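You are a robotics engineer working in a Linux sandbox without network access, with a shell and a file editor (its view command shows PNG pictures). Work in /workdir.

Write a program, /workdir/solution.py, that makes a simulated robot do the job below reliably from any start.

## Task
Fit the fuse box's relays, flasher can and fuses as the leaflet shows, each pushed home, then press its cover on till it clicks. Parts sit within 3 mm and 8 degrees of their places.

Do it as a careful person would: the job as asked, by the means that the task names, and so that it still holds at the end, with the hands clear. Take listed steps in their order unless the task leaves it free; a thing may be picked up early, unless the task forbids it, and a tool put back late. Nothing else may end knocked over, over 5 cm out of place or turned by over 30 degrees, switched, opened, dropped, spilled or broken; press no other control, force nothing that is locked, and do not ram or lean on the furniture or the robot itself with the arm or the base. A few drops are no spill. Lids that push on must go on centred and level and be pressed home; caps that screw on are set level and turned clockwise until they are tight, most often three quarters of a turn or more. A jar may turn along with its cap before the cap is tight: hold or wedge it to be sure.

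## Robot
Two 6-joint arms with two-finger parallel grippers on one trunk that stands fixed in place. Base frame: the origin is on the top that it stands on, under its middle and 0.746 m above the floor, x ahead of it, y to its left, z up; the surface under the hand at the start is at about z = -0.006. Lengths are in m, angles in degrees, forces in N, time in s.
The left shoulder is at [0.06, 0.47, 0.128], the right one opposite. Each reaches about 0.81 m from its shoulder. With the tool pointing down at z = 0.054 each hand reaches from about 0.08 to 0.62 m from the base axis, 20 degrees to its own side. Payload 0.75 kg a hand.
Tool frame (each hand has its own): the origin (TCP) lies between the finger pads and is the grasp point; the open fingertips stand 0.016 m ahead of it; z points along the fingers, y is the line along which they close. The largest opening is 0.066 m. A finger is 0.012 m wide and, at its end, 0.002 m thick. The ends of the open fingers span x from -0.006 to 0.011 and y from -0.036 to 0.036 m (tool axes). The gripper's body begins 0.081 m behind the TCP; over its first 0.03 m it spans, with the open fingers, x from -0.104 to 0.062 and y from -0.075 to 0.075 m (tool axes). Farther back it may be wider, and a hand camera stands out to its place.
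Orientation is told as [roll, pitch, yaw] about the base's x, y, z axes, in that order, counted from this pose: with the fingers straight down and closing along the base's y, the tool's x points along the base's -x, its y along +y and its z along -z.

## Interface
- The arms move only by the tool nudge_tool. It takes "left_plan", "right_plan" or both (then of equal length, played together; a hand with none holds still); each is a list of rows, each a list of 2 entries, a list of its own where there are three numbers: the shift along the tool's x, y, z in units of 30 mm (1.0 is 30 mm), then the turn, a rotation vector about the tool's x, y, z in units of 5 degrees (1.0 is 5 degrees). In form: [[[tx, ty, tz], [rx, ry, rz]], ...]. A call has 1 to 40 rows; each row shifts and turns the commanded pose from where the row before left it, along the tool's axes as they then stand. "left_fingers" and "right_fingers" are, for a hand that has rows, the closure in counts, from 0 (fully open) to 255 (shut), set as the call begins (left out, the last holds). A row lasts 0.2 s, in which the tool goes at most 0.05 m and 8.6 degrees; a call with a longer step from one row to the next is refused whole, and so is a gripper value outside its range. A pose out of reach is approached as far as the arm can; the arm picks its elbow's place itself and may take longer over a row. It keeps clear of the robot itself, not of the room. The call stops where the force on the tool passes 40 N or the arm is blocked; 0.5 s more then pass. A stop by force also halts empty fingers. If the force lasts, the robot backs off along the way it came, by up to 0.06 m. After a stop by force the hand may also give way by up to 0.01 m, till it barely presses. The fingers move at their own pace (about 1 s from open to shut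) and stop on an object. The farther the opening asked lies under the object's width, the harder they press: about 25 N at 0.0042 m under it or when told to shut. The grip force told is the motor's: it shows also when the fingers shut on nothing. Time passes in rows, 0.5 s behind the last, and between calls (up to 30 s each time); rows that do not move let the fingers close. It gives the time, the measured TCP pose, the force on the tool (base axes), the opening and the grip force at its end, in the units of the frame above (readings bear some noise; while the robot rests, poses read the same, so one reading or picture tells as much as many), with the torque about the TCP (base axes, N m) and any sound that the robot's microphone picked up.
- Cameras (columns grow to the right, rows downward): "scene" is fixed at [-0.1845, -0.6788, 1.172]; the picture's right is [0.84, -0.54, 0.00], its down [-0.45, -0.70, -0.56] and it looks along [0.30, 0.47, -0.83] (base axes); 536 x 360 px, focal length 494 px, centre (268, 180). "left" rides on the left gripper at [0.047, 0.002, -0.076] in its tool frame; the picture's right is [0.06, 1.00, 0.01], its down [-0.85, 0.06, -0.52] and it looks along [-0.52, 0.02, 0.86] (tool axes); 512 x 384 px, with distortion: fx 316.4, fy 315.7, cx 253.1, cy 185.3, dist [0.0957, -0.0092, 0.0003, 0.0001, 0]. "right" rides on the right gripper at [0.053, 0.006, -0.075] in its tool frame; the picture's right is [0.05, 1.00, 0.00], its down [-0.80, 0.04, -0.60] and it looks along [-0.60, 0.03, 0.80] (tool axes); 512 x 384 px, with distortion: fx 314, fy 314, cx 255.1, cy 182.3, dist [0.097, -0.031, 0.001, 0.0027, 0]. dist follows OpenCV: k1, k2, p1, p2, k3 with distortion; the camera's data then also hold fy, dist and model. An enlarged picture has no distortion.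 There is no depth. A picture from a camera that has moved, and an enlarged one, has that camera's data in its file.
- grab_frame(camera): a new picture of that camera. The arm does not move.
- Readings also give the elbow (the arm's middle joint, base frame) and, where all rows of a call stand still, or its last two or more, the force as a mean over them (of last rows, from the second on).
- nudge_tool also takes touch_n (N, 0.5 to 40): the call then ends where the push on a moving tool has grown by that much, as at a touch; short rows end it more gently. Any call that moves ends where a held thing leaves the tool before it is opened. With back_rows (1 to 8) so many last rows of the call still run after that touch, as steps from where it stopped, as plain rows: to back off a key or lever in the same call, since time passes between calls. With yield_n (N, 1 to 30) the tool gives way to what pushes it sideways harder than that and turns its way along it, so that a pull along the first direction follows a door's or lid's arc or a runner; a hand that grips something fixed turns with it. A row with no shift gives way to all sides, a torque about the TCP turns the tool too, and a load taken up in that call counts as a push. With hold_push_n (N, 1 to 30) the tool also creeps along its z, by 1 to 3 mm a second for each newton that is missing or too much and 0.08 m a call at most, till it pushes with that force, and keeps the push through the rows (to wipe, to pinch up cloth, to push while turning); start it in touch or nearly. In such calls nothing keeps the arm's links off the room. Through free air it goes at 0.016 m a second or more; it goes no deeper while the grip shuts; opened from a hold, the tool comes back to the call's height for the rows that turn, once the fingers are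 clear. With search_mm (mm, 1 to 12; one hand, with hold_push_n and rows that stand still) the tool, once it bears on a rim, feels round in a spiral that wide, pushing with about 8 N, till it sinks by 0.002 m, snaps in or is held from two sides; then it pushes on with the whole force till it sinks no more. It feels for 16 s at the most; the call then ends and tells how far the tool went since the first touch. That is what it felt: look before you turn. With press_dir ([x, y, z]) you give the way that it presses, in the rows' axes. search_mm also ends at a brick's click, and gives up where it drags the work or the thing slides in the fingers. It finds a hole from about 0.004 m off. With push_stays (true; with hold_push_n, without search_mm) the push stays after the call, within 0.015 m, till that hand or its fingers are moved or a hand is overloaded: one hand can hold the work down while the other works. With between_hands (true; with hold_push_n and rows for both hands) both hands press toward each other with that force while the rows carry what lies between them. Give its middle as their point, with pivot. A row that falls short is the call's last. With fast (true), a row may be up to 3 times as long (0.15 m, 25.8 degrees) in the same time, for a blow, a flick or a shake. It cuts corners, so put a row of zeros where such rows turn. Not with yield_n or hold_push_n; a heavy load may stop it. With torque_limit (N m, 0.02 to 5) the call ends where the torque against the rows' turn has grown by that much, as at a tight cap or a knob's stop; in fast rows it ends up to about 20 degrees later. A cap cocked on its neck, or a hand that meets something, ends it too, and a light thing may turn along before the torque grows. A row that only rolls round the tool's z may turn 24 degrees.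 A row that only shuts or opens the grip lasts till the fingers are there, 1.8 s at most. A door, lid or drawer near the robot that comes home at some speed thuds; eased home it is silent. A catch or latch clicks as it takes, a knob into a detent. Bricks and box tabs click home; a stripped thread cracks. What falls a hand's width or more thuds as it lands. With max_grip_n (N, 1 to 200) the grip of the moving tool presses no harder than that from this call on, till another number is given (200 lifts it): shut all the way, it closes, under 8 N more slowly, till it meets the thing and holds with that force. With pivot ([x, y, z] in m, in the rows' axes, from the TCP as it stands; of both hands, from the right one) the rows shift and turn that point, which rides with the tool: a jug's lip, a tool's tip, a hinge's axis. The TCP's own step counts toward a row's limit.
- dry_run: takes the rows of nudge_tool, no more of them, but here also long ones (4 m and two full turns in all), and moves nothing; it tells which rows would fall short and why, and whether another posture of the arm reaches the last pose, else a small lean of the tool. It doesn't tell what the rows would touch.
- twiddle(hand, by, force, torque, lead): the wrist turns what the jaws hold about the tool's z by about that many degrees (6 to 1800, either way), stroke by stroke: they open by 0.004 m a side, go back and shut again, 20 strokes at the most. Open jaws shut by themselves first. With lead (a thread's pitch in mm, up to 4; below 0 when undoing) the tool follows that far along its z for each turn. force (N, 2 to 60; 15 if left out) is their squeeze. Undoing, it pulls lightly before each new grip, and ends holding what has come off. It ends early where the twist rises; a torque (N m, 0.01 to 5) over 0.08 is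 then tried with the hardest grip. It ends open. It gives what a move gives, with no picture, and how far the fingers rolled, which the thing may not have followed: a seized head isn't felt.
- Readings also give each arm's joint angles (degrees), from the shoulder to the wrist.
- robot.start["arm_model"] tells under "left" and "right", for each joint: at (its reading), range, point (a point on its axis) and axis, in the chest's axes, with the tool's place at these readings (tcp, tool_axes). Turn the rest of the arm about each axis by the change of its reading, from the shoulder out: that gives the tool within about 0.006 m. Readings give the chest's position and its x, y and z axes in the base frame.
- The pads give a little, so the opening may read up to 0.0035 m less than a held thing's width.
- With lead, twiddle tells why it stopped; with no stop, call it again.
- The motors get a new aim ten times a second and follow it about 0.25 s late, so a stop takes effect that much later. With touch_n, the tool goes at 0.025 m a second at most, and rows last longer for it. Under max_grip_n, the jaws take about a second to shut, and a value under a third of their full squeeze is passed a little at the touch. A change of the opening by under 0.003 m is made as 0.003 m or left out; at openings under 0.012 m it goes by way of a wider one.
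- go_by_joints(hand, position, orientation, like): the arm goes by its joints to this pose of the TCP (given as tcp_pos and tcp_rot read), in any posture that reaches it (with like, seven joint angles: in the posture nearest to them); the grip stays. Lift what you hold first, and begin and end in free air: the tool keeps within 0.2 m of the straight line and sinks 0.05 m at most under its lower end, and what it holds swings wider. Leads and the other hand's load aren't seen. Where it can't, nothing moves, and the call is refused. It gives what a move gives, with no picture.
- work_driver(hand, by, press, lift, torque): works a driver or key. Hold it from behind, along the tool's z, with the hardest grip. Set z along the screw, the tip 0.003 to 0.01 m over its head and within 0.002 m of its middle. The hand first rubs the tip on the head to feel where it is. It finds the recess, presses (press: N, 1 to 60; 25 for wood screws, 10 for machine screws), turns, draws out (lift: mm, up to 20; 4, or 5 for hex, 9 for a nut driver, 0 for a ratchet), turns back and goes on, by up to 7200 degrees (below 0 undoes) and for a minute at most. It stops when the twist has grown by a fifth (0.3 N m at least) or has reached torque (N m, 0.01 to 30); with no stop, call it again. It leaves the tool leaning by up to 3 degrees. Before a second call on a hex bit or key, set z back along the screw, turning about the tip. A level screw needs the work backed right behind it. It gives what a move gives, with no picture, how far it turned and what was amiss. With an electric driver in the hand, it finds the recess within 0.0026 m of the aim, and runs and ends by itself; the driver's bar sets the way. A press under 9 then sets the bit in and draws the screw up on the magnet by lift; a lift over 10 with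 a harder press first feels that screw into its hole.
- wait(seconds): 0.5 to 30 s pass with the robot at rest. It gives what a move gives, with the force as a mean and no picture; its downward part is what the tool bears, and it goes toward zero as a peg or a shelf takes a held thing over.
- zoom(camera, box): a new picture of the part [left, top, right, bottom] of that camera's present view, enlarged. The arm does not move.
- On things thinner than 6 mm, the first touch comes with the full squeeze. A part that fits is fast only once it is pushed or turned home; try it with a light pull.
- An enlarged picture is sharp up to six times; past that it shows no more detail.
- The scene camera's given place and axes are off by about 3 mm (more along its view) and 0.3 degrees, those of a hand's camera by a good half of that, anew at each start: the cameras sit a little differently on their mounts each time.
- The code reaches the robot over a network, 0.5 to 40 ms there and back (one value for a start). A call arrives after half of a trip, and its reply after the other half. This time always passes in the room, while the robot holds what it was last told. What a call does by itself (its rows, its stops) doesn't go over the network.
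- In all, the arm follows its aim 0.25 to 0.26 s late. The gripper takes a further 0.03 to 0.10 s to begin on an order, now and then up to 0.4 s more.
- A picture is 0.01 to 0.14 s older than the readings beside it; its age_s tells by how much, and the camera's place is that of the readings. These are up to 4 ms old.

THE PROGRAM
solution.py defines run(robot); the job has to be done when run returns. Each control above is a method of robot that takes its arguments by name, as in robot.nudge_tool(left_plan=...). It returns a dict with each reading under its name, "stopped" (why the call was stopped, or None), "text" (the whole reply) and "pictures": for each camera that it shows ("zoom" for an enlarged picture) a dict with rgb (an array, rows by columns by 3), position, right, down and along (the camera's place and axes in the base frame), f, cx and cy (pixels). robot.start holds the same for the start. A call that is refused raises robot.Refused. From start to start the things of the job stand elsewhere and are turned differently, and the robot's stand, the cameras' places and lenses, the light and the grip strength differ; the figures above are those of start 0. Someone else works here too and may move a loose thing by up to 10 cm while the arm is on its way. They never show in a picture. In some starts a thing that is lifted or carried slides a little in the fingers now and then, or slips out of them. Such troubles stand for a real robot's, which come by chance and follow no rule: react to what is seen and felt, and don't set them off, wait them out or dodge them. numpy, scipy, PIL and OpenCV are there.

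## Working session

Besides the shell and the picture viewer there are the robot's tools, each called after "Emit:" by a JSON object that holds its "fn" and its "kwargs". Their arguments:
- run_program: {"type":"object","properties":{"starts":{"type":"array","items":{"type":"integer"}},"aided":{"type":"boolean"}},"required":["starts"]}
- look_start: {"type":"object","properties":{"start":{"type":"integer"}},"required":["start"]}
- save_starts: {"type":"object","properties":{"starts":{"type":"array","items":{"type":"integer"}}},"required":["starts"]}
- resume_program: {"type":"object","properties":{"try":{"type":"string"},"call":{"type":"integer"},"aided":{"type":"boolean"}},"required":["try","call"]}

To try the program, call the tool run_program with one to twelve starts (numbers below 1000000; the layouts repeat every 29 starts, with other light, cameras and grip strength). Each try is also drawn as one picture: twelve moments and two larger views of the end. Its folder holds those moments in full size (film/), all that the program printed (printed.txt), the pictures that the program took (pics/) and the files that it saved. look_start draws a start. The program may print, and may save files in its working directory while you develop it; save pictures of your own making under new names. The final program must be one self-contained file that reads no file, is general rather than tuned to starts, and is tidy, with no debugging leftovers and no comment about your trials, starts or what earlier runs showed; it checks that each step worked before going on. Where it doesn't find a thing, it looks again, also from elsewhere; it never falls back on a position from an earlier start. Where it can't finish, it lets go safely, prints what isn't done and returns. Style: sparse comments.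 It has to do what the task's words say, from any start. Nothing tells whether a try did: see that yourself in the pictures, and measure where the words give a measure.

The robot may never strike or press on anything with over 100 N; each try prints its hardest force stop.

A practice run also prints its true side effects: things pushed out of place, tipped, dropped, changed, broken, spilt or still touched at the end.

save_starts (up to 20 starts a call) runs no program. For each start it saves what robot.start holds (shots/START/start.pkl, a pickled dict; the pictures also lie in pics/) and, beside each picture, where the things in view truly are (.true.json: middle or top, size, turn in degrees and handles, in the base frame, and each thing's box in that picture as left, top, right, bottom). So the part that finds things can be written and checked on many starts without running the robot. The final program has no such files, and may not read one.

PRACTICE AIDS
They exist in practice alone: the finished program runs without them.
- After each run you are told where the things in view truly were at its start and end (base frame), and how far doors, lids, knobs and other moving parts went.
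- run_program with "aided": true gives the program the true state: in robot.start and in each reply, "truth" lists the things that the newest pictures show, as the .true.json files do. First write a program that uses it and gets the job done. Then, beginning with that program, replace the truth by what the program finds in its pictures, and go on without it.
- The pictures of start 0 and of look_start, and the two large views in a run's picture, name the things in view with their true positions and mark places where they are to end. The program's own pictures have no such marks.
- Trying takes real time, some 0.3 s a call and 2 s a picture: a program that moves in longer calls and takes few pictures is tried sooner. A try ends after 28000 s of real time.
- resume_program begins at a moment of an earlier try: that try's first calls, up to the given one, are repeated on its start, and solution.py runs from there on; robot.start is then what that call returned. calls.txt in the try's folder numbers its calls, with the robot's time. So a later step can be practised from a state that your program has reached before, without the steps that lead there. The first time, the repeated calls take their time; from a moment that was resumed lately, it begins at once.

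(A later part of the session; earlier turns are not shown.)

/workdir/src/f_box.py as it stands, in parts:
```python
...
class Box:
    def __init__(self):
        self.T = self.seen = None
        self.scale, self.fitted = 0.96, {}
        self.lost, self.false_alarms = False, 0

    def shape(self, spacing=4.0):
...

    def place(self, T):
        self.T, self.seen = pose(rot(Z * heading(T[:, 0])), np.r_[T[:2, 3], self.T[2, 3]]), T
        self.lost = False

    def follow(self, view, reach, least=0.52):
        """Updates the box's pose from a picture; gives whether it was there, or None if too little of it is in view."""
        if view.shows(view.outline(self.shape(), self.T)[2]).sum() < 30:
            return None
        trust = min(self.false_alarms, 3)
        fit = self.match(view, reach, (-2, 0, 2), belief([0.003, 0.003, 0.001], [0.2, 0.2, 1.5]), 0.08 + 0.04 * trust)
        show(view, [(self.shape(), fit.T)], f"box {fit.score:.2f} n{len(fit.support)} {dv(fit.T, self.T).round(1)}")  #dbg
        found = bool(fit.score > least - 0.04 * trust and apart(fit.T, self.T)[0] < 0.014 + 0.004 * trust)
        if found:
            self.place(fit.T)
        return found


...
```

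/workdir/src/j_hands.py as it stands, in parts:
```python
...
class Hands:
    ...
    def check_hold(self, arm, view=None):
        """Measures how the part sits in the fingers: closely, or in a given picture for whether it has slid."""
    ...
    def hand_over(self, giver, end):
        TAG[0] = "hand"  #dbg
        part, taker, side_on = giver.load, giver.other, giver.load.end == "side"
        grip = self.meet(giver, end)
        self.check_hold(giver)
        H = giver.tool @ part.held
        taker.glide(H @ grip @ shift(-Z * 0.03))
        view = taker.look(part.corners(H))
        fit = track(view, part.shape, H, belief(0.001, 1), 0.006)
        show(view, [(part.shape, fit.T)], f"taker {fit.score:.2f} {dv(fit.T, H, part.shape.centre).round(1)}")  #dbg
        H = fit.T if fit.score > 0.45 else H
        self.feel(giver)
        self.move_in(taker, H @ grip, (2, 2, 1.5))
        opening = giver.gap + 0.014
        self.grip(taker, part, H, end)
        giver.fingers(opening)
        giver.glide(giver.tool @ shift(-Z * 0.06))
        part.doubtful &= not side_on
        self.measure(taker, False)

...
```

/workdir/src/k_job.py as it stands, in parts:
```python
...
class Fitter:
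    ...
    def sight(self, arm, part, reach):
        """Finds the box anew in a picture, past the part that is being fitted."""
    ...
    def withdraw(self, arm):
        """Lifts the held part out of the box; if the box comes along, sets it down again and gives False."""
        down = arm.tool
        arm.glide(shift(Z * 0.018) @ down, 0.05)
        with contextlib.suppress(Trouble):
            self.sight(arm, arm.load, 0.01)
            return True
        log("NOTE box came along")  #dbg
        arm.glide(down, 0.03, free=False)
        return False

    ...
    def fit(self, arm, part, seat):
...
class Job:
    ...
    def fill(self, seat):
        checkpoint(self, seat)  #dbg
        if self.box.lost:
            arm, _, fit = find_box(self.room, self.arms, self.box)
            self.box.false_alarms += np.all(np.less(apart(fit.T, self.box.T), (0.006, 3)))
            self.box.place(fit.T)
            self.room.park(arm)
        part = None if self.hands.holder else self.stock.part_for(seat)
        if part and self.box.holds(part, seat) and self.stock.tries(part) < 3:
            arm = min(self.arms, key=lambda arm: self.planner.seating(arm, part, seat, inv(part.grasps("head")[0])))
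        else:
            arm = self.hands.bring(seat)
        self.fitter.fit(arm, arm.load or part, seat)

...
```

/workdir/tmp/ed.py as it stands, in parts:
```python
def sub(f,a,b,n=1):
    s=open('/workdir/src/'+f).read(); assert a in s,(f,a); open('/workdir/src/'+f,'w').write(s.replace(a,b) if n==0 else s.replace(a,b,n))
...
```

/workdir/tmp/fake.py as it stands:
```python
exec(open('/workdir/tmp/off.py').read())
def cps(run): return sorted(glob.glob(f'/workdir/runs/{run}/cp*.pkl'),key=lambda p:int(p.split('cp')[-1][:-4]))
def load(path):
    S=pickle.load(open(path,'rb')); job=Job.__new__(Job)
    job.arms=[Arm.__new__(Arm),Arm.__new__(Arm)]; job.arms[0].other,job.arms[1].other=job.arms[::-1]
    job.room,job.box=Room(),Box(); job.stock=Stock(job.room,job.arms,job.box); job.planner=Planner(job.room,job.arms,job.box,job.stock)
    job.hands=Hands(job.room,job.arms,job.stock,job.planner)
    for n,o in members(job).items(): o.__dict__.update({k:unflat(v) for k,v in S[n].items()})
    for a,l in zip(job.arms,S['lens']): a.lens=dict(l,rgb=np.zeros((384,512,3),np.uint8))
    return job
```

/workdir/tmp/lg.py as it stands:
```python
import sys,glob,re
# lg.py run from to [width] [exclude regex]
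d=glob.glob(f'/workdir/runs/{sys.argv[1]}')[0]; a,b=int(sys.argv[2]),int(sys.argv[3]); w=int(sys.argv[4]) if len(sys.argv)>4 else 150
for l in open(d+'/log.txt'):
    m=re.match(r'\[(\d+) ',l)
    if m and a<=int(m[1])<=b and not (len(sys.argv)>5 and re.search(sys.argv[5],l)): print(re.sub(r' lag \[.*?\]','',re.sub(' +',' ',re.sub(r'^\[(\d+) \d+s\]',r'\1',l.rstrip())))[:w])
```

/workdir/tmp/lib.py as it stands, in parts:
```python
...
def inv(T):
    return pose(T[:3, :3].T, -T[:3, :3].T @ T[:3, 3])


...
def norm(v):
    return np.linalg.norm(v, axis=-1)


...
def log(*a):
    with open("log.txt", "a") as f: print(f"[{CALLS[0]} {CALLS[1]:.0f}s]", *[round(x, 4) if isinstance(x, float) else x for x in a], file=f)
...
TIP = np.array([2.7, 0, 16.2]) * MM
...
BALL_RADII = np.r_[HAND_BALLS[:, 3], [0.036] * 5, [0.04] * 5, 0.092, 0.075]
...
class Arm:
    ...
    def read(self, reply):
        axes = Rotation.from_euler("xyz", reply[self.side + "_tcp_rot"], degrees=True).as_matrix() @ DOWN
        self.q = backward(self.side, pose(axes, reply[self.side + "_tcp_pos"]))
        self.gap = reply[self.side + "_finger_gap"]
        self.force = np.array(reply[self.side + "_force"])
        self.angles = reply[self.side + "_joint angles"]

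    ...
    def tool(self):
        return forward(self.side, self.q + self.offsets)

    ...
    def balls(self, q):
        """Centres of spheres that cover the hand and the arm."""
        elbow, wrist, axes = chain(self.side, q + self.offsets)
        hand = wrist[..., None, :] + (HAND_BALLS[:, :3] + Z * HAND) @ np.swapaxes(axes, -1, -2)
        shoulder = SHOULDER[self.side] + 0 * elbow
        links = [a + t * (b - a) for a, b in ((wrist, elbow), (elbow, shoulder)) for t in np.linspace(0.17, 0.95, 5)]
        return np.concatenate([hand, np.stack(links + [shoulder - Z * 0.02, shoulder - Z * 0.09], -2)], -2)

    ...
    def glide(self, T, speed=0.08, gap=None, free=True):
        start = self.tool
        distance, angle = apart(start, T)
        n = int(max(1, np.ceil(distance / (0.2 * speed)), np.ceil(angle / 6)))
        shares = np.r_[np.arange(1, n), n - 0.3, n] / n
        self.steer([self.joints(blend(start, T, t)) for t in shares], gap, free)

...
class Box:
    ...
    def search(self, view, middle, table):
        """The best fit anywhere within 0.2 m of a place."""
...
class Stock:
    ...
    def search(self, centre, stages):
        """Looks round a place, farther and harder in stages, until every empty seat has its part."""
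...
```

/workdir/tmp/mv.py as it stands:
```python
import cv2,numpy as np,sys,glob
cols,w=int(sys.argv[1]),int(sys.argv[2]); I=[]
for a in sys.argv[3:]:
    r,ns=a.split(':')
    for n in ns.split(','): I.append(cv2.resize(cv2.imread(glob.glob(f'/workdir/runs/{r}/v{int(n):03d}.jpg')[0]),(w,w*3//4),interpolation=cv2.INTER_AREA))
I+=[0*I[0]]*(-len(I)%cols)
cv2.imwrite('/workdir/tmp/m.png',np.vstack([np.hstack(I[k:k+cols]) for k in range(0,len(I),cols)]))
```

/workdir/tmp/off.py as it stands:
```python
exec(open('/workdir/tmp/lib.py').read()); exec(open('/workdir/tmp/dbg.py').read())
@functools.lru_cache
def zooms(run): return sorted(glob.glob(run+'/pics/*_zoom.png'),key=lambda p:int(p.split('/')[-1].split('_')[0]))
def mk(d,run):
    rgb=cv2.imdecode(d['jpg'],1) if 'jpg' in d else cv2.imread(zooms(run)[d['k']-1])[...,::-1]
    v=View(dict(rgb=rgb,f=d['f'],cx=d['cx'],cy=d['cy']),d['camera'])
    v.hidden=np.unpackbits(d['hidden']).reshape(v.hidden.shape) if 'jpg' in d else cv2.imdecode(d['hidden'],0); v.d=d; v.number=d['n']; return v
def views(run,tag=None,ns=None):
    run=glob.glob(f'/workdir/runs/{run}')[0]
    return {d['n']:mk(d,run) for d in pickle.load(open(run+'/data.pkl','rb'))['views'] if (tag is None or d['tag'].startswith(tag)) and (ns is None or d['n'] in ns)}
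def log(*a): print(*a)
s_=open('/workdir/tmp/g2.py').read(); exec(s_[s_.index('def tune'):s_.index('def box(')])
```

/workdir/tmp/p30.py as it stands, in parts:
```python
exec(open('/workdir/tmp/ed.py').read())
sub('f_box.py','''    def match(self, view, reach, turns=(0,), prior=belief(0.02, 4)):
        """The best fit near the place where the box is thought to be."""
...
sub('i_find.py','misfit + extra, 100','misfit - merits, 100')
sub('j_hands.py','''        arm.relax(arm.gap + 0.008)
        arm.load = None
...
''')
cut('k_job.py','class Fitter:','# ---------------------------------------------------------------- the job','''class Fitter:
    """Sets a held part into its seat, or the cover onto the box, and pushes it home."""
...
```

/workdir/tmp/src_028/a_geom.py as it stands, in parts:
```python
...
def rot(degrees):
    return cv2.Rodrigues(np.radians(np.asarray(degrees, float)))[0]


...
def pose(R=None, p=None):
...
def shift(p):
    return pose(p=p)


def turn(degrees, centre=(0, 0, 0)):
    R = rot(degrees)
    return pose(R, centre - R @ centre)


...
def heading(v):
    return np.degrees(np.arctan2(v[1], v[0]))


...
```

```bash
cd /workdir && cat > tmp/d23.py <<'E'
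import glob,re,sys
for f in sorted(glob.glob(f'/workdir/runs/{sys.argv[1]}*/log.txt')):
    L=open(f).read().splitlines(); print(f.split('/')[-2])
    for i,l in enumerate(L):
        if 'NOTE weak push' in l:
            j=next((k for k in range(i,len(L)) if '=== SEAT' in L[k] and L[k].split()[4]!=l.split()[5]),len(L))
            out=[]
            for x in L[i+1:j]:
                m=re.search(r' box (\S+) n(\d+) \[\s*(\S+)\s+(\S+)',x)
                if m: out.append(f'b{m[1]}/{m[2]}({float(m[3]):.0f},{float(m[4]):.0f})')
                elif 'came along' in x: out.append('ALONG')
                elif 'SOUND' in x: out.append(x.split()[-1])
                elif 'SETBACK' in x: out.append('SB')
                elif 'find box' in x: out.append('F')
                elif ' push ' in x: out.append('p')
            print(' ',l.split()[0],l.split()[5],l.split()[6][:4],l.split()[-1][0],' '.join(out)[:170])
E
python tmp/d23.py 029
```

```text
029_start244
  [116 0 4.23 F SB F b0.87/104(0,0) p p p snap p
  [171 1 6.25 F b0.21/92(2,4) ALONG b0.80/127(-3,-1) p p p p snap p
  [230 2 3.58 F b0.80/172(0,-1) p p p snap p
  [279 4 3.85 F b0.73/107(-1,2) p p p snap p
  [329 3 6.09 F b0.48/78(-4,-2) b0.53/75(-1,-1) b0.51/78(-2,-2) b0.47/86(-2,-6) p p p p p p p b0.70/152(1,0) snap p
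  [398 5 3.04 F b0.40/108(0,2) ALONG b0.87/125(-1,-2) p snap p
  [448 6 4.05 F b0.81/148(-1,-0) p p snap p
  [496 7 4.57 F b0.28/161(3,0) ALONG b0.79/174(-3,-1) p snap p
  [547 8 3.76 F SB F b0.78/209(1,-0) p snap p
  [608 9 5.01 F b0.72/182(-4,-2) b0.73/202(0,-0) p p p snap p
  [658 10 2.26 F b0.68/204(-0,-0) snap p
  [706 11 3.88 F b0.33/162(-6,-1) ALONG b0.67/196(-0,1) p p snap p
  [758 12 4.05 F b0.63/172(-1,-0) p p snap p
  [810 13 3.85 F b0.49/119(1,-5) b0.36/137(-1,2) SB thud SB F b0.75/646(-0,3) b0.79/554(1,-1) b0.79/615(-0,0) b0.77/447(-0,0) b0.74/341(1,0) b0.72/275(-1,0) b0.75/553(0,-1) b0.76/696(-0,-
  [908 14 1.28 F SB F b0.54/319(1,-1) p p snap p
029_start251
  [125 0 4.05 F SB F b0.93/105(0,0) p p p snap p
  [228 1 4.20 F b0.33/81(2,5) ALONG b0.86/148(-0,-2) p p p p snap p
  [294 2 3.72 F b0.81/171(-0,1) p p p snap p
  [352 4 4.34 F b0.84/103(0,0) p p p p snap p
  [402 3 4.77 F b0.44/81(3,5) ALONG b0.74/139(1,0) p p p snap p
  [469 5 3.88 F b0.44/104(-3,-8) b0.45/101(-2,-3) b0.46/100(-2,-4) b0.45/100(-1,-2) p p snap p
  [522 6 4.20 F b0.84/142(-1,0) p p p p snap p
  [572 7 4.87 F b0.79/134(1,-2) b0.76/131(-0,-0) p p p snap p
  [621 8 4.86 F SB F b0.81/215(-0,1) p p snap p
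  [678 9 3.79 F b0.31/162(1,-3) ALONG b0.77/215(2,-1) p p p snap p
  [730 10 5.18 F b0.72/206(-0,0) p p p snap p
  [779 11 4.93 F b0.32/151(2,-3) ALONG b0.71/200(4,0) p p p p p p p p p p b0.72/176(0,-0) p p p p p b0.70/201(0,0) b0.69/160(-1,-2) SB b0.73/242(-0,-0) b0.76/122(0,0) p p p p p p b0.65/17
  [900 12 3.58 F b0.70/177(-0,-0) p p p p snap p
  [951 13 4.22 F b0.42/109(0,-3) b0.43/109(-1,-0) b0.54/89(-2,4) b0.44/103(3,-1) p p snap p
  [988 14 1.12 F SB F b0.60/327(2,-0) snap p
029_start260
  [131 0 3.98 F SB F b0.92/108(0,-1) p p p snap p
  [188 1 5.65 F b0.38/85(1,-2) ALONG b0.80/158(0,2) p p p snap p
  [241 2 4.10 F b0.81/260(1,-0) p p p snap p
  [303 4 3.77 F b0.77/119(-0,1) p p p snap p
  [364 3 3.83 F b0.40/94(2,5) ALONG b0.76/158(-0,-2) p p p snap p
  [415 5 3.80 F b0.44/111(-2,-6) ALONG b0.88/153(-1,-1) p snap p
  [467 6 4.46 F b0.85/178(-0,-0) p snap p
  [516 7 4.92 F b0.27/147(-6,-8) ALONG b0.81/206(-2,-1) p snap p
  [574 8 3.95 F SB F b0.75/272(-0,-0) p snap p
  [629 9 5.20 F b0.76/170(2,-1) b0.75/156(0,-0) p p p snap p
  [679 10 3.54 F b0.67/210(0,-0) p p snap p
  [730 11 6.76 F b0.73/150(-0,-1) b0.73/126(0,-0) p p p p snap p
  [784 12 5.75 F b0.70/181(-1,-0) p p p snap p
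  [835 13 3.65 F b0.48/107(-0,-1) b0.44/106(0,-2) p snap p
  [871 14 -0.0 F SB F b0.61/312(1,1) p p snap p
029_start278
  [129 0 4.98 F SB F b0.86/100(0,-0) p p p p snap p
  [194 1 5.80 F b0.33/77(-6,-7) ALONG b0.79/108(-0,-3) p p p snap p
  [255 2 5.45 F b0.79/145(-0,-1) p p p snap p
  [311 4 4.66 F b0.82/90(0,-0) p p p snap p
  [370 3 4.63 F b0.51/63(2,1) b0.57/73(2,-1) b0.55/75(2,-1) b0.53/69(1,3) p p p p p p snap p
  [424 5 4.96 F b0.46/72(-8,2) b0.46/69(-3,0) b0.46/69(-4,2) b0.58/69(-2,-1) p p snap p
  [509 6 5.19 F b0.77/122(-1,-0) p snap p
  [574 7 4.69 F b0.75/132(-1,-3) b0.74/122(-0,-0) p snap p
  [631 8 4.50 F SB F b0.73/172(1,1) p snap p
  [685 9 4.03 F b0.29/130(4,5) ALONG b0.67/177(-1,-2) p snap p
  [752 10 5.81 F b0.61/169(-1,-0) p snap p
  [813 11 5.29 F b0.68/134(1,-4) b0.71/100(-0,-0) p p p p snap p
  [876 12 5.74 F b0.64/143(-0,-1) p snap p
  [925 13 4.45 F b0.39/97(2,-0) ALONG b0.63/126(-1,-0) p p snap p
  [964 14 1.91 F SB F F F F b0.47/283(0,0) p snap p
```

```bash
cd /workdir && cat > tmp/d24.py <<'E'
import glob,re,sys
for f in sorted(glob.glob(f'/workdir/runs/029*/log.txt')):
    L=open(f).read().splitlines(); o=[]
    for i,l in enumerate(L):
        if 'NOTE weak push' in l and int(l.split()[5])%2:
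            g=lambda xs:[float(m[1]) for m in (re.search(r'\d box (\S+) n(\d+)',x) for x in xs) if m]
            a=g(L[:i])[-1]; b=g(L[i:])[0]; o.append(f'{l.split()[5]}:{a}>{b}={b/a:.2f}')
    print(*o)
E
python tmp/d24.py; grep -n "STOPPED" runs/029_start251/log.txt | cut -c1-60; python tmp/lg.py 029_start251 775 812 130 "trim"
```

```text
1:0.79>0.21=0.27 3:0.65>0.48=0.74 5:0.86>0.4=0.47 7:0.77>0.28=0.36 9:0.72>0.72=1.00 11:0.68>0.33=0.49 13:0.65>0.49=0.75
1:0.84>0.33=0.39 3:0.7>0.44=0.63 5:0.81>0.44=0.54 7:0.75>0.79=1.05 9:0.71>0.31=0.44 11:0.72>0.32=0.44 13:0.65>0.42=0.65
1:0.78>0.38=0.49 3:0.66>0.4=0.61 5:0.88>0.44=0.50 7:0.81>0.27=0.33 9:0.74>0.76=1.03 11:0.74>0.73=0.99 13:0.68>0.48=0.71
1:0.79>0.33=0.42 3:0.83>0.51=0.61 5:0.84>0.46=0.55 7:0.75>0.75=1.00 9:0.69>0.29=0.42 11:0.68>0.68=1.00 13:0.6>0.39=0.65
125:[167 235s] STOPPED left stopped in row 2 (right hand): t
611:[820 1094s] STOPPED right stopped in row 3 (right hand):
775 v211 775 box 0.72 n139 [ 0.7 0.1 -0.1 0. 0.1 -0.1]
775 print 0.0 0.888 <green fuse tilt 1>
777 lowered [-0.24 0.13 -3.02 -0.52 0.78 -0.07] [-0.1 0.6 6. ]
778 lowered [-0.14 0.13 -3.42 -0.52 0.78 -0.07] [-0.7 -1.8 6.9]
779 NOTE weak push 11 4.9361 [ 1.5 2. 10.6] False
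780 NOTE no snap False [0.14 0.25 4.84]
782 v212 782 box 0.32 n151 [ 2.1 -3. 0.7 0. -0. -0.9]
782 NOTE box came along
788 v213 788 box 0.71 n200 [ 4.5 0.1 0.4 -0.1 0.2 -0.4]
790 in right err [ 0.08 -0.82 -1.36 -0.31 0.09 -0.06] F [0.1 1.1 2.6] gap 0.0
794 lowered [-0.43 2.54 2.24 -0.29 -0.01 0.14] [-4.8 -2.8 19.6]
795 push 13.0 [-0.79 3.52 6.16 -0.06 -0.18 0.14] [-2.1 1.4 19.5] 0.0 False
796 push 18.0 [-0.9 3.72 6.16 -0.06 -0.18 0.14] [-1.3 0.7 19.6] 0.0 False
797 push 23.0 [-0.93 4.04 6.04 0.02 -0.07 0.14] [-1.7 1. 22.1] 0.0 False
798 push 28.0 [-0.74 4.27 6.24 0.12 -0.05 0.24] [-0.1 3.1 26.9] 0.0 False
799 push 33.0 [-0.85 4.37 6.24 0.12 -0.05 0.34] [-0.1 3.1 27.8] 0.0 False
800 push 38.0 [-0.88 4.37 6.16 0.05 -0.26 0.34] [ 0.2 4.2 31.1] 0.0 False
801 push 39 [-0.88 4.48 6.16 0.05 -0.26 0.44] [ 0.6 3.9 30.7] 0.0 False
802 push 39 [-0.88 4.48 6.16 0.05 -0.26 0.44] [ 0.2 3.3 28.7] 0.0 False
803 push 39 [-0.98 4.48 6.16 0.05 -0.26 0.44] [ 0.9 3.9 29.2] 0.0 False
804 push 39 [-0.99 4.6 6.16 0.15 -0.25 0.44] [ 1. 3.3 29.2] 0.0 False
809 v214 809 box 0.72 n176 [ 0.4 -0.1 0.2 -0.1 0.1 0. ]
811 in right err [-0.11 -1.28 -0.09 -0.34 0.18 0.09] F [1.6 0.2 2.2] gap 0.0
```

```bash
cd /workdir && python tmp/lg.py 029_start251 790 794 130 "xx"; python tmp/lg.py 029_start251 811 870 120 "trim|print"; grep "STOPPED" runs/029_start251/log.txt | head -1 | cut -c1-330; python tmp/lg.py 029_start251 160 167 150 "trim"
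```

```text
790 in right err [ 0.08 -0.82 -1.36 -0.31 0.09 -0.06] F [0.1 1.1 2.6] gap 0.0
790 trim [ 0.43 1.75 -0.01 0.06] height 3.6364
791 trim [ 0.85 -0.14 0.01 0.06] height 3.4219
792 trim [ 0.22 -0.82 -0. 0.06] height 3.4365
793 trim [ 0.05 -0.71 -0. 0.06] height 3.4591
794 lowered [-0.43 2.54 2.24 -0.29 -0.01 0.14] [-4.8 -2.8 19.6]
811 in right err [-0.11 -1.28 -0.09 -0.34 0.18 0.09] F [1.6 0.2 2.2] gap 0.0
814 lowered [ 0.6 1.89 2.48 -0.45 0.37 -0.6 ] [-2.7 -5.7 20.5]
815 push 13.0 [ 0.6 1.89 6.48 -0.45 0.37 -0.6 ] [-1.4 -2.6 21.3] 0.0 False
816 push 18.0 [ 0.67 1.88 6.4 -0.52 0.16 -0.6 ] [-2.5 -3.1 23.7] 0.0 False
817 push 23.0 [ 0.63 1.9 6.49 -0.43 0.27 -0.6 ] [-1.3 -1.1 25.4] 0.0 False
818 push 28.0 [ 0.63 2. 6.39 -0.43 0.27 -0.6 ] [ 0.4 0.4 29.1] 0.0 False
819 push 33.0 [ 0.63 2. 6.39 -0.43 0.27 -0.6 ] [-1.3 -1. 32. ] 0.0 False
820 STOPPED right stopped in row 3 (right hand): the force on the tool passed its limit at 40 N (the readings are from a
824 v215 824 box 0.70 n201 [ 0.3 0.1 0.3 -0. 0.1 -0. ]
826 in right err [ 0.66 0.68 0.03 -0.14 -0.11 -0.05] F [0.1 0.2 3. ] gap 0.0156
827 grip head 0.0072 0.0063
829 v216 829 box 0.69 n160 [-1. -1.5 0.5 -0. -0. 0. ]
829 SETBACK the fuse doesn't snap home
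833 === SEAT 11 fuse checkpoint 833
833 meet side 1.7431 [0.26 0. 0.11] [ 56.38 9.35 109.58 50.08 30.76 16.28] [ -59.61 11.9 107.33 -45.06 29.3 -113.1 ] 0.0
837 v217 837 giver 0.70 0.72 [ 4. -0.9 2.6 0.1 -18.9 1.8]
838 v218 838 mine 0.85 [ 0.4 -0.1 0.1 0.2 -0. -1.3]
841 v219 841 box 0.73 n242 [-0.4 -0.1 0.3 -0.1 -0. 0.2]
843 low [0. 0.] right err [-0.28 0.84 -0.86 -0.37 0.31 0.32] F [0.4 0.1 2.3] gap 0.0072
844 v220 844 box 0.76 n122 [ 0.3 0.3 0.2 -0.1 0. 0.1]
846 lowered [ 0.17 -1.52 -2.78 -1.88 -0.02 0.13] [-0.3 -0.9 4.9]
847 lowered [ 0.17 -1.54 -2.88 -1.88 -0.01 0.03] [-0.4 -1.1 5.2]
848 lowered [ 0.54 -1.51 -4.71 -2.18 0.04 0.04] [-0.4 -1.3 5.4]
849 push 13.0 [ 0.68 -1.1 4.27 -2.16 -0.05 -0.05] [-0.3 0.6 13. ] 0.0072 False
850 push 18.0 [ 0.34 -0.89 3.25 -1.87 0. -0.16] [-1.3 0.9 17.1] 0.0072 False
851 push 23.0 [-1.34 -1.43 1.22 -1.94 0.4 -0.14] [-2.1 1.8 17.5] 0.0072 False
852 push 28.0 [-2.58 -1.63 -1.62 -2.14 0.48 -0.29] [-1. 2.1 17.5] 0.0072 False
853 push 33.0 [-2.65 -1.63 -3.29 -1.82 0.33 -0.2 ] [-0.8 1.7 23.7] 0.0072 False
854 push 38.0 [-3.29 -2.87 -7.1 -1.97 0.62 -0.11] [-0.6 3.3 22.8] 0.006 False
855 NOTE no snap True [-3.25 -3.45 -6.87]
860 v221 860 box 0.65 n178 [-0.2 -2.6 0.2 -0.2 0. 0.1]
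862 in right err [-1.2 1.15 0.02 0.22 0.11 -0.01] F [0.2 0.7 1.9] gap 0.0
864 lowered [-0.17 -0.94 -3.22 -1.35 0.5 -0.07] [-1.4 -3.2 7.6]
865 push 13.0 [ 1.46 -1.56 0.19 -1.43 0.39 -0.17] [ 0.9 0.3 12.2] 0.0 False
866 SOUND snap
866 push 18.0 [ 2.67 -1.02 -0.71 -1.32 0.31 -0.27] [ 2.9 0.4 15.9] 0.0 True
869 === SEAT 12 fuse checkpoint 869
869 plan left side 1.2 0.0 [1. 0. 0.] [0. 0. 1.] [154.35 162.12 0.19] {('l', 'head'): (4.0, 'foot'), ('r', 'head'): (0.0
[167 235s] STOPPED left stopped in row 2 (right hand): the force on the tool passed its limit at 40 N (the readings are from after the stop); the commanded pose is now the measured one [ 0.2  0.5 -0.7] [-59.88  14.88  96.48 -16.79  42.53 -51.29] [-60.68  13.79  95.53 -17.06  42.14 -51.56]
160 meet foot 1.5971 [0.26 0. 0.11] [ 58.63 12.41 105.65 37.08 32.64 -60.91] [-60.57 13.54 103.26 -31.2 33.31 -35.91] -0.0053
163 v068 163 own 0.69 0.75 [ 0.3 -0.1 -0.7 0.8 -0.9 0.2] [-2. -0. -0.4 -0. -8.9 -0.2]
165 v069 165 taker 0.22 [-0.1 -0.6 -0.6 0.5 0.1 0.6]
166 in left err [26.3 9.96 11.19 -1.17 -0.58 3.53] F [-0.4 27.7 11. ] gap 0.0436
167 STOPPED left stopped in row 2 (right hand): the force on the tool passed its limit at 40 N (the readings are from after the stop); the commanded p
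167 SETBACK stopped in row 2 (right hand): the force on the tool passed its limit at 40 N (the readings are from after the stop)
```

```bash
cd /workdir && python tmp/lg.py 029_start251 146 160 170 "trim"; python tmp/lg.py 029_start251 168 186 170 "trim"; python tmp/mv.py 2 560 029_start251:163,165; cat > tmp/d22.py <<'E'
exec(open('/workdir/tmp/fake.py').read())
run='029_start251'
job=load([c for c in cps(run) if int(c.split('cp')[-1][:-4])<160][-1])
M=pickle.load(open(f'/workdir/runs/{run}/data.pkl','rb'))['moves']
for m in M:
    if 160<=m['n']<=167:
        arm=job.arms[m['side']=='right']; arm.q=m['q']
        A=arm.balls(arm.q); B=arm.other.balls(arm.other.q)
        D=norm(A[:,None]-B)-BALL_RADII[:,None]-BALL_RADII
        print(m['n'],m['side'],'aim',m['aims'][-1].round(0),'q',m['q'].round(0),m['reply']['left_force'],m['reply']['right_force'],np.unravel_index(D.argmin(),D.shape),round(D.min()*1000),arm.tool[:3,3]*1000)
        R=inv(arm.tool)@arm.other.tool
print(R)
E
python tmp/d22.py
```

```text
146 push 23.0 [-0.92 0.42 1.77 -0.54 0.37 0.12] [ 0.5 0.5 20.8] 0.0 False
147 SOUND snap
147 push 28.0 [-0.89 -0.47 -1.32 -0.93 0.3 0.13] [ 1. -1.4 20. ] 0.0 True
150 === SEAT 1 relay checkpoint 150
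150 plan right side 5.4795 0.0 [0.98 0. 0.21] [-0.21 -0. 0.98] [ 221.89 -427.37 9.03] {('l', 'head'): (4.0, 'foot'), ('r', 'head'): (0.0, None)}
152 v065 152 pre 0.85 0.75 [-0.5 0.1 0.5 1.3 -0.4 -0.1] 0.5
153 v066 153 foam 1859
153 crowding 0.0 0.0
155 v067 155 pre 0.80 0.83 [0.1 0.1 0.4 0.3 0.4 0. ] 0.4
157 in right err [-0.11 -0.63 -1.22 -0.47 0.62 0.15] F [ 0.3 -0.3 1.8] gap 0.0352
158 grip side 0.0248 0.0259
160 meet foot 1.5971 [0.26 0. 0.11] [ 58.63 12.41 105.65 37.08 32.64 -60.91] [-60.57 13.54 103.26 -31.2 33.31 -35.91] -0.0053
171 === SEAT 1 relay checkpoint 171
171 meet head 1.5431 [0.26 0. 0.11] [ 56.29 11.55 114. 83.49 26.81 73.77] [-55.6 8.73 117.51 -79.16 28.37 13.18] 0.0232
176 v070 176 own 0.70 0.74 [-0.4 -0. 0.2 0.1 -1.5 0.2] [ 2.3 -0.1 -0.1 0.7 8.2 0.5]
178 v071 178 taker 0.30 [ 0.7 -1.4 2.9 1.5 0.4 -0.7]
179 in left err [-1.21 0.96 -2.05 0.13 0.23 0.26] F [-1.9 5.1 0.6] gap 0.0436
180 in left err [-0.87 0.18 -0.65 0.12 0.04 0.15] F [-3. 2.4 0.4] gap 0.0436
181 grip head 0.0268 0.0259
184 v072 184 giver 0.78 0.76 [ 1.4 0.7 0.5 -1.2 -0. -0.2]
184 meet foot 1.6539 [0.26 0. 0.16] [ -52.02 15.89 128.9 -131.57 62.27 -80. ] [ 52.66 17.63 125.68 138.1 60.6 74.96] 0.0462
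160 right aim [ 28. -30. 144. -11.  70. -68.] q [ 28. -29. 144. -11.  69. -69.] [0.1, -0.5, 0.3] [0.7, 1.0, -1.6] (np.int64(10), np.int64(3)) 576 [ 222.65 -425.21   95.91]
161 right aim [ 59.  12. 105.  37.  33. -60.] q [ 59.  12. 106.  37.  33. -61.] [-0.1, -0.3, -0.1] [-1.6, -3.5, -1.2] (np.int64(10), np.int64(3)) 266 [255.83 -13.13 110.63]
162 left aim [-57.   5. 105. -29.  39. -38.] q [-57.   5. 106. -28.  39. -37.] [-2.1, 3.4, 0.6] [-2.5, -4.2, 0.7] (np.int64(1), np.int64(10)) 21 [266.3   45.28 159.58]
164 left aim [-62.  11.  96. -16.  46. -51.] q [-59.  11.  97. -16.  46. -51.] [-0.6, 15.8, 3.6] [-0.3, -12.9, -2.6] (np.int64(3), np.int64(10)) -4 [275.42  28.18 147.07]
166 left aim [-64.  16.  95. -17.  42. -51.] q [-60.  15.  96. -17.  42. -51.] [-0.4, 27.7, 11.0] [-2.0, -23.0, -8.3] (np.int64(3), np.int64(10)) -7 [284.18  15.   128.4 ]
167 left aim [-61.  14.  96. -17.  42. -52.] q [-60.  15.  96. -17.  43. -51.] [0.2, 0.5, -0.7] [-1.0, -1.8, -0.8] (np.int64(3), np.int64(10)) -7 [282.14  15.24 124.07]
[[ 0.05  1.   -0.03  0.03]
 [-0.35  0.04  0.93 -0.02]
 [ 0.93 -0.04  0.36  0.03]
 [ 0.    0.    0.    1.  ]]
```

View /workdir/tmp/m.png

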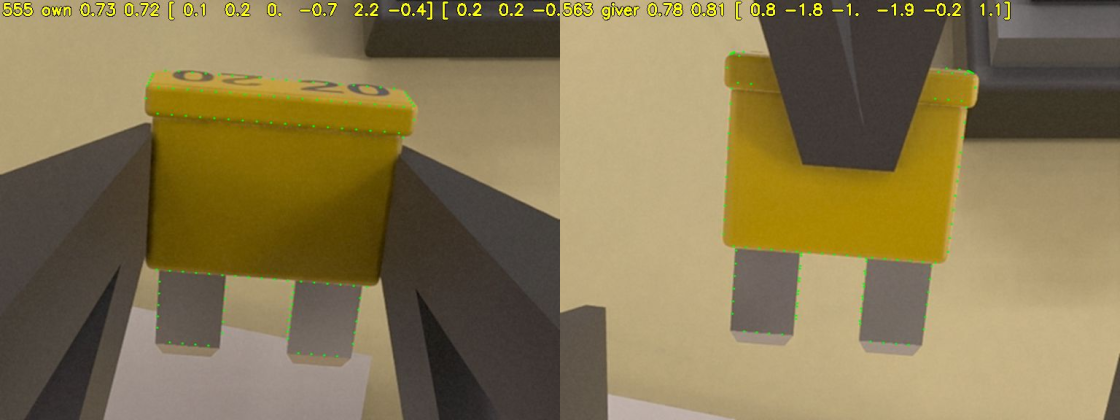

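```bash
cd /workdir && python tmp/mv.py 3 480 029_start251:67,68,69,70,71,72
```

```text
(no output)
```

View /workdir/tmp/m.png

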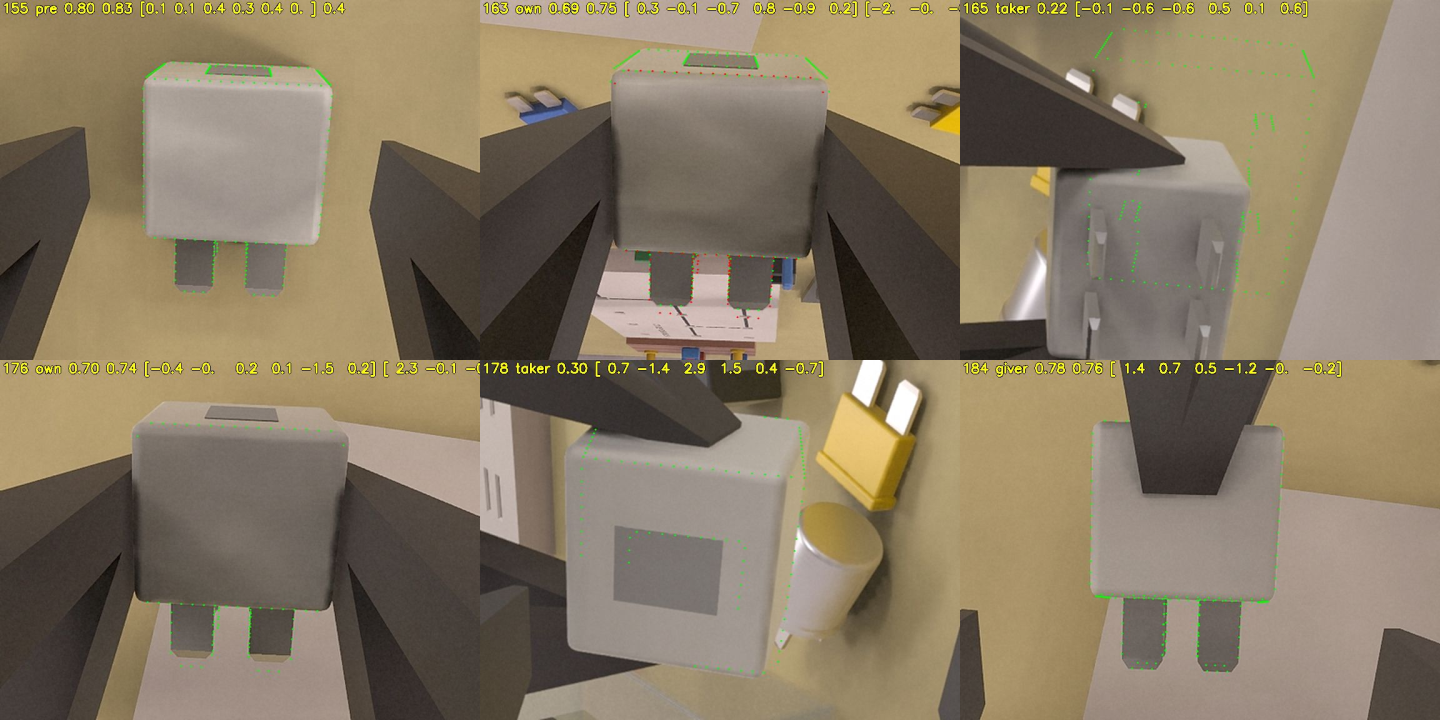

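```bash
cd /workdir && cat > tmp/d25.py <<'E'
import glob,re,numpy as np,collections
C=collections.defaultdict(list); S=[]
for f in sorted(glob.glob('/workdir/runs/02[5-9]*/log.txt')):
    L=open(f).read().splitlines()
    for i,l in enumerate(L):
        if '=== SEAT' in l: kind=l.split()[5]
        if '] plan ' in l: plan=l
        if '] meet ' in l:
            c=float(l.split()[-1]); e=l.split()[3]; C[e].append(c)
            if c<0.002 and e!='side':
                F=[re.search(r'F \[(.*?)\]',x)[1] for x in L[i:i+7] if ' in ' in x and 'F [' in x][-1:]
                print(f.split('/')[-2],l.split()[0],kind,e,c,F,re.findall(r'\[[^\]]*\]',plan)[1:3])
        m=re.search(r'own (\S+) (\S+) \[(.*?)\] \[(.*?)\]',l)
        if m and float(m[2])>float(m[1])+0.05: S.append((kind,round(float(m[2])-float(m[1]),2),round(float(m[4].split()[4]))))
for e in C: print(e,len(C[e]),np.percentile(C[e],[0,1,5,25,50]).round(4))
print([s[1:] for s in S if s[0]=='relay'])
print([s[1:] for s in S if s[0]=='can'])
E
python tmp/d25.py | cut -c1-900 | tail -32
```

```text
026_start222 [516 can head -0.0054 ['-3.3 -4.7 -0.2'] ['[ 0.98  0.   -0.21]', '[-0.21 -0.   -0.98]']
026_start222 [681 fuse head -0.0017 ['-1.  -3.5  0.1'] ['[ 0.98 -0.   -0.21]', '[-0.21  0.   -0.98]']
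026_start223 [698 fuse head -0.0009 ['-0.9  3.9  0.5'] ['[ 0.98  0.   -0.21]', '[-0.21 -0.   -0.98]']
026_start225 [121 relay head -0.0004 ['-1.3  3.9 -0.1'] ['[ 0.97  0.19 -0.16]', '[-0.21  0.25 -0.94]']
026_start226 [643 fuse head -0.0005 [' 1.   1.3 -3.6'] ['[ 0.98  0.   -0.21]', '[-0.21 -0.   -0.98]']
026_start227 [103 relay head 0.0019 ['-2.   5.1 -0.6'] ['[ 0.98 -0.   -0.21]', '[ 0.21 -0.    0.98]']
026_start227 [502 fuse head -0.0001 [' 0.2 -3.4  0.4'] ['[ 0.97  0.09 -0.21]', '[-0.21 -0.   -0.98]']
027_start235 [661 fuse head -0.001 ['-1.5 -3.9  0.5'] ['[ 0.98 -0.   -0.21]', '[-0.21  0.   -0.98]']
027_start240 [467 fuse head -0.0002 ['-1.3 -4.8  0.2'] ['[ 0.98  0.   -0.21]', '[-0.21 -0.   -0.98]']
027_start242 [417 fuse head -0.0007 ['-2.3 -3.7  0.3'] ['[ 0.98  0.   -0.21]', '[-0.21 -0.   -0.98]']
027_start243 [238 relay head -0.0041 ['-2.2  4.2  0.2'] ['[ 0.98 -0.   -0.21]', '[-0.21  0.   -0.98]']
027_start249 [4201 fuse foot -0.002 ['-2.3  2.4  0.3'] ['[ 0.98 -0.    0.21]', '[-0.21  0.    0.98]']
027_start249 [5731 fuse foot -0.0019 ['-1.7  3.5 -0.3'] ['[ 0.98 -0.    0.21]', '[-0.21  0.    0.98]']
027_start255 [399 fuse head -0.0021 ['-1.8 -4.4 -0.3'] ['[ 0.98  0.   -0.21]', '[-0.21 -0.   -0.98]']
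028_start244 [222 relay head -0.004 ['-1.8  3.6 -0.2'] ['[ 0.98  0.   -0.21]', '[-0.21 -0.   -0.98]']
028_start251 [243 relay foot -0.0026 ['-2.   5.   0.5'] ['[ 0.98 -0.    0.21]', '[-0.21  0.    0.98]']
028_start251 [509 can head -0.0065 ['-2.  -2.9  0.9'] ['[ 0.98  0.   -0.21]', '[-0.21 -0.   -0.98]']
028_start251 [850 fuse head -0.0013 ['-2.7 -3.6  0.1'] ['[ 0.98  0.   -0.21]', '[-0.21 -0.   -0.98]']
028_start252 [356 fuse foot -0.0015 ['-2.4  3.9  0.1'] ['[ 0.98 -0.    0.21]', '[-0.21  0.    0.98]']
028_start252 [522 fuse head -0.0023 ['-1.8  3.5  0.2'] ['[ 0.98  0.   -0.21]', '[-0.21 -0.   -0.98]']
028_start257 [525 fuse head -0.0019 ['-1.4 -4.6  0.7'] ['[ 0.98 -0.   -0.21]', '[-0.21  0.   -0.98]']
028_start259 [303 fuse head -0.0022 ['-1.3  3.2  0. '] ['[ 0.98  0.   -0.21]', '[-0.21 -0.   -0.98]']
028_start260 [617 fuse head -0.002 ['-0.8 -2.8 -0.3'] ['[ 0.98  0.05 -0.2 ]', '[-0.21  0.25 -0.94]']
029_start244 [258 relay head -0.0037 ['-1.7  4.3  0.5'] ['[ 0.98  0.   -0.21]', '[-0.21 -0.   -0.98]']
029_start251 [160 relay foot -0.0053 ['-0.4 27.7 11. '] ['[0.98 0.   0.21]', '[-0.21 -0.    0.98]']
029_start251 [382 can head -0.0041 ['-1.8 -3.7 -0.4'] ['[ 0.98  0.   -0.21]', '[-0.21 -0.   -0.98]']
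029_start251 [758 fuse head -0.0014 ['-1.6 -4.2 -1.3'] ['[ 0.98  0.   -0.21]', '[-0.21 -0.   -0.98]']
head 738 [-0.0065 -0.0023  0.0054  0.0125  0.0135]
foot 154 [-0.0053 -0.004  -0.0016  0.0128  0.0142]
side 133 [0.0075 0.0081 0.0101 0.0117 0.0125]
[(0.14, 0), (0.07, 0), (0.09, 0), (0.12, 0), (0.17, 0), (0.12, 0), (0.09, 2), (0.06, 2), (0.15, 1), (0.1, 0), (0.15, 0), (0.12, 0), (0.1, 3), (0.06, 2), (0.13, 0), (0.09, 0), (0.22, 3), (0.15, -36), (0.09, -7), (0.17, -10), (0.18, 17), (0.06, -8), (0.06, -9)]
[(0.08, -2), (0.13, 0), (0.1, 0), (0.06, -3), (0.09, -1), (0.06, -2), (0.07, 0), (0.12, 0), (0.06, 0), (0.11, 0), (0.13, 1), (0.09, 0), (0.08, 0), (0.07, -1), (0.11, 1), (0.35, 0), (0.11, -1), (0.1, -1), (0.09, 0), (0.15, 9), (0.07, -2)]
```

```bash
cd /workdir && grep -n "def unit" -A3 src/a_geom.py; python - <<'E'
exec(open('/workdir/tmp/ed.py').read())
sub('j_hands.py','''        self.check_hold(giver)
        H = giver.tool @ part.held
''','''        self.check_hold(giver)
        H, pointing = giver.tool @ part.held, (part.held @ grip)[2, :3]
        # Hands that point too much the same way would touch, so the taker leans off.
        grip = grip @ turn(np.cross(pointing, Z) * np.interp(pointing[2], (0.17, 0.5), (0, 21)), TIP)
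''')
sub('k_job.py','''        down = arm.tool
        arm.glide(shift(Z * 0.018) @ down, 0.05)
        with contextlib.suppress(Trouble):
            self.sight(arm, arm.load, 0.01)
            return True
''','''        down, score = arm.tool, self.box.score
        arm.glide(shift(Z * 0.018) @ down, 0.05)
        with contextlib.suppress(Trouble):
            self.sight(arm, arm.load, 0.01)
            if self.box.score > 0.85 * score:
                return True
''')
sub('f_box.py','''        self.lost, self.false_alarms = False, 0
''','''        self.score, self.lost, self.false_alarms = 0, False, 0
''')
sub('f_box.py','''    def place(self, T):
        self.T, self.seen = pose(rot(Z * heading(T[:, 0])), np.r_[T[:2, 3], self.T[2, 3]]), T
        self.lost = False
''','''    def place(self, fit):
        self.T = pose(rot(Z * heading(fit.T[:, 0])), np.r_[fit.T[:2, 3], self.T[2, 3]])
        self.seen, self.score, self.lost = fit.T, fit.score, False
''')
sub('f_box.py','self.place(fit.T)','self.place(fit)')
sub('k_job.py','self.box.place(fit.T)','self.box.place(fit)')
E
python build.py
```

```text
63:def unit(v):
64-    v = np.asarray(v, float)
65-    return v / np.maximum(norm(v), 1e-12)[..., None]
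66-
2215 lines
```

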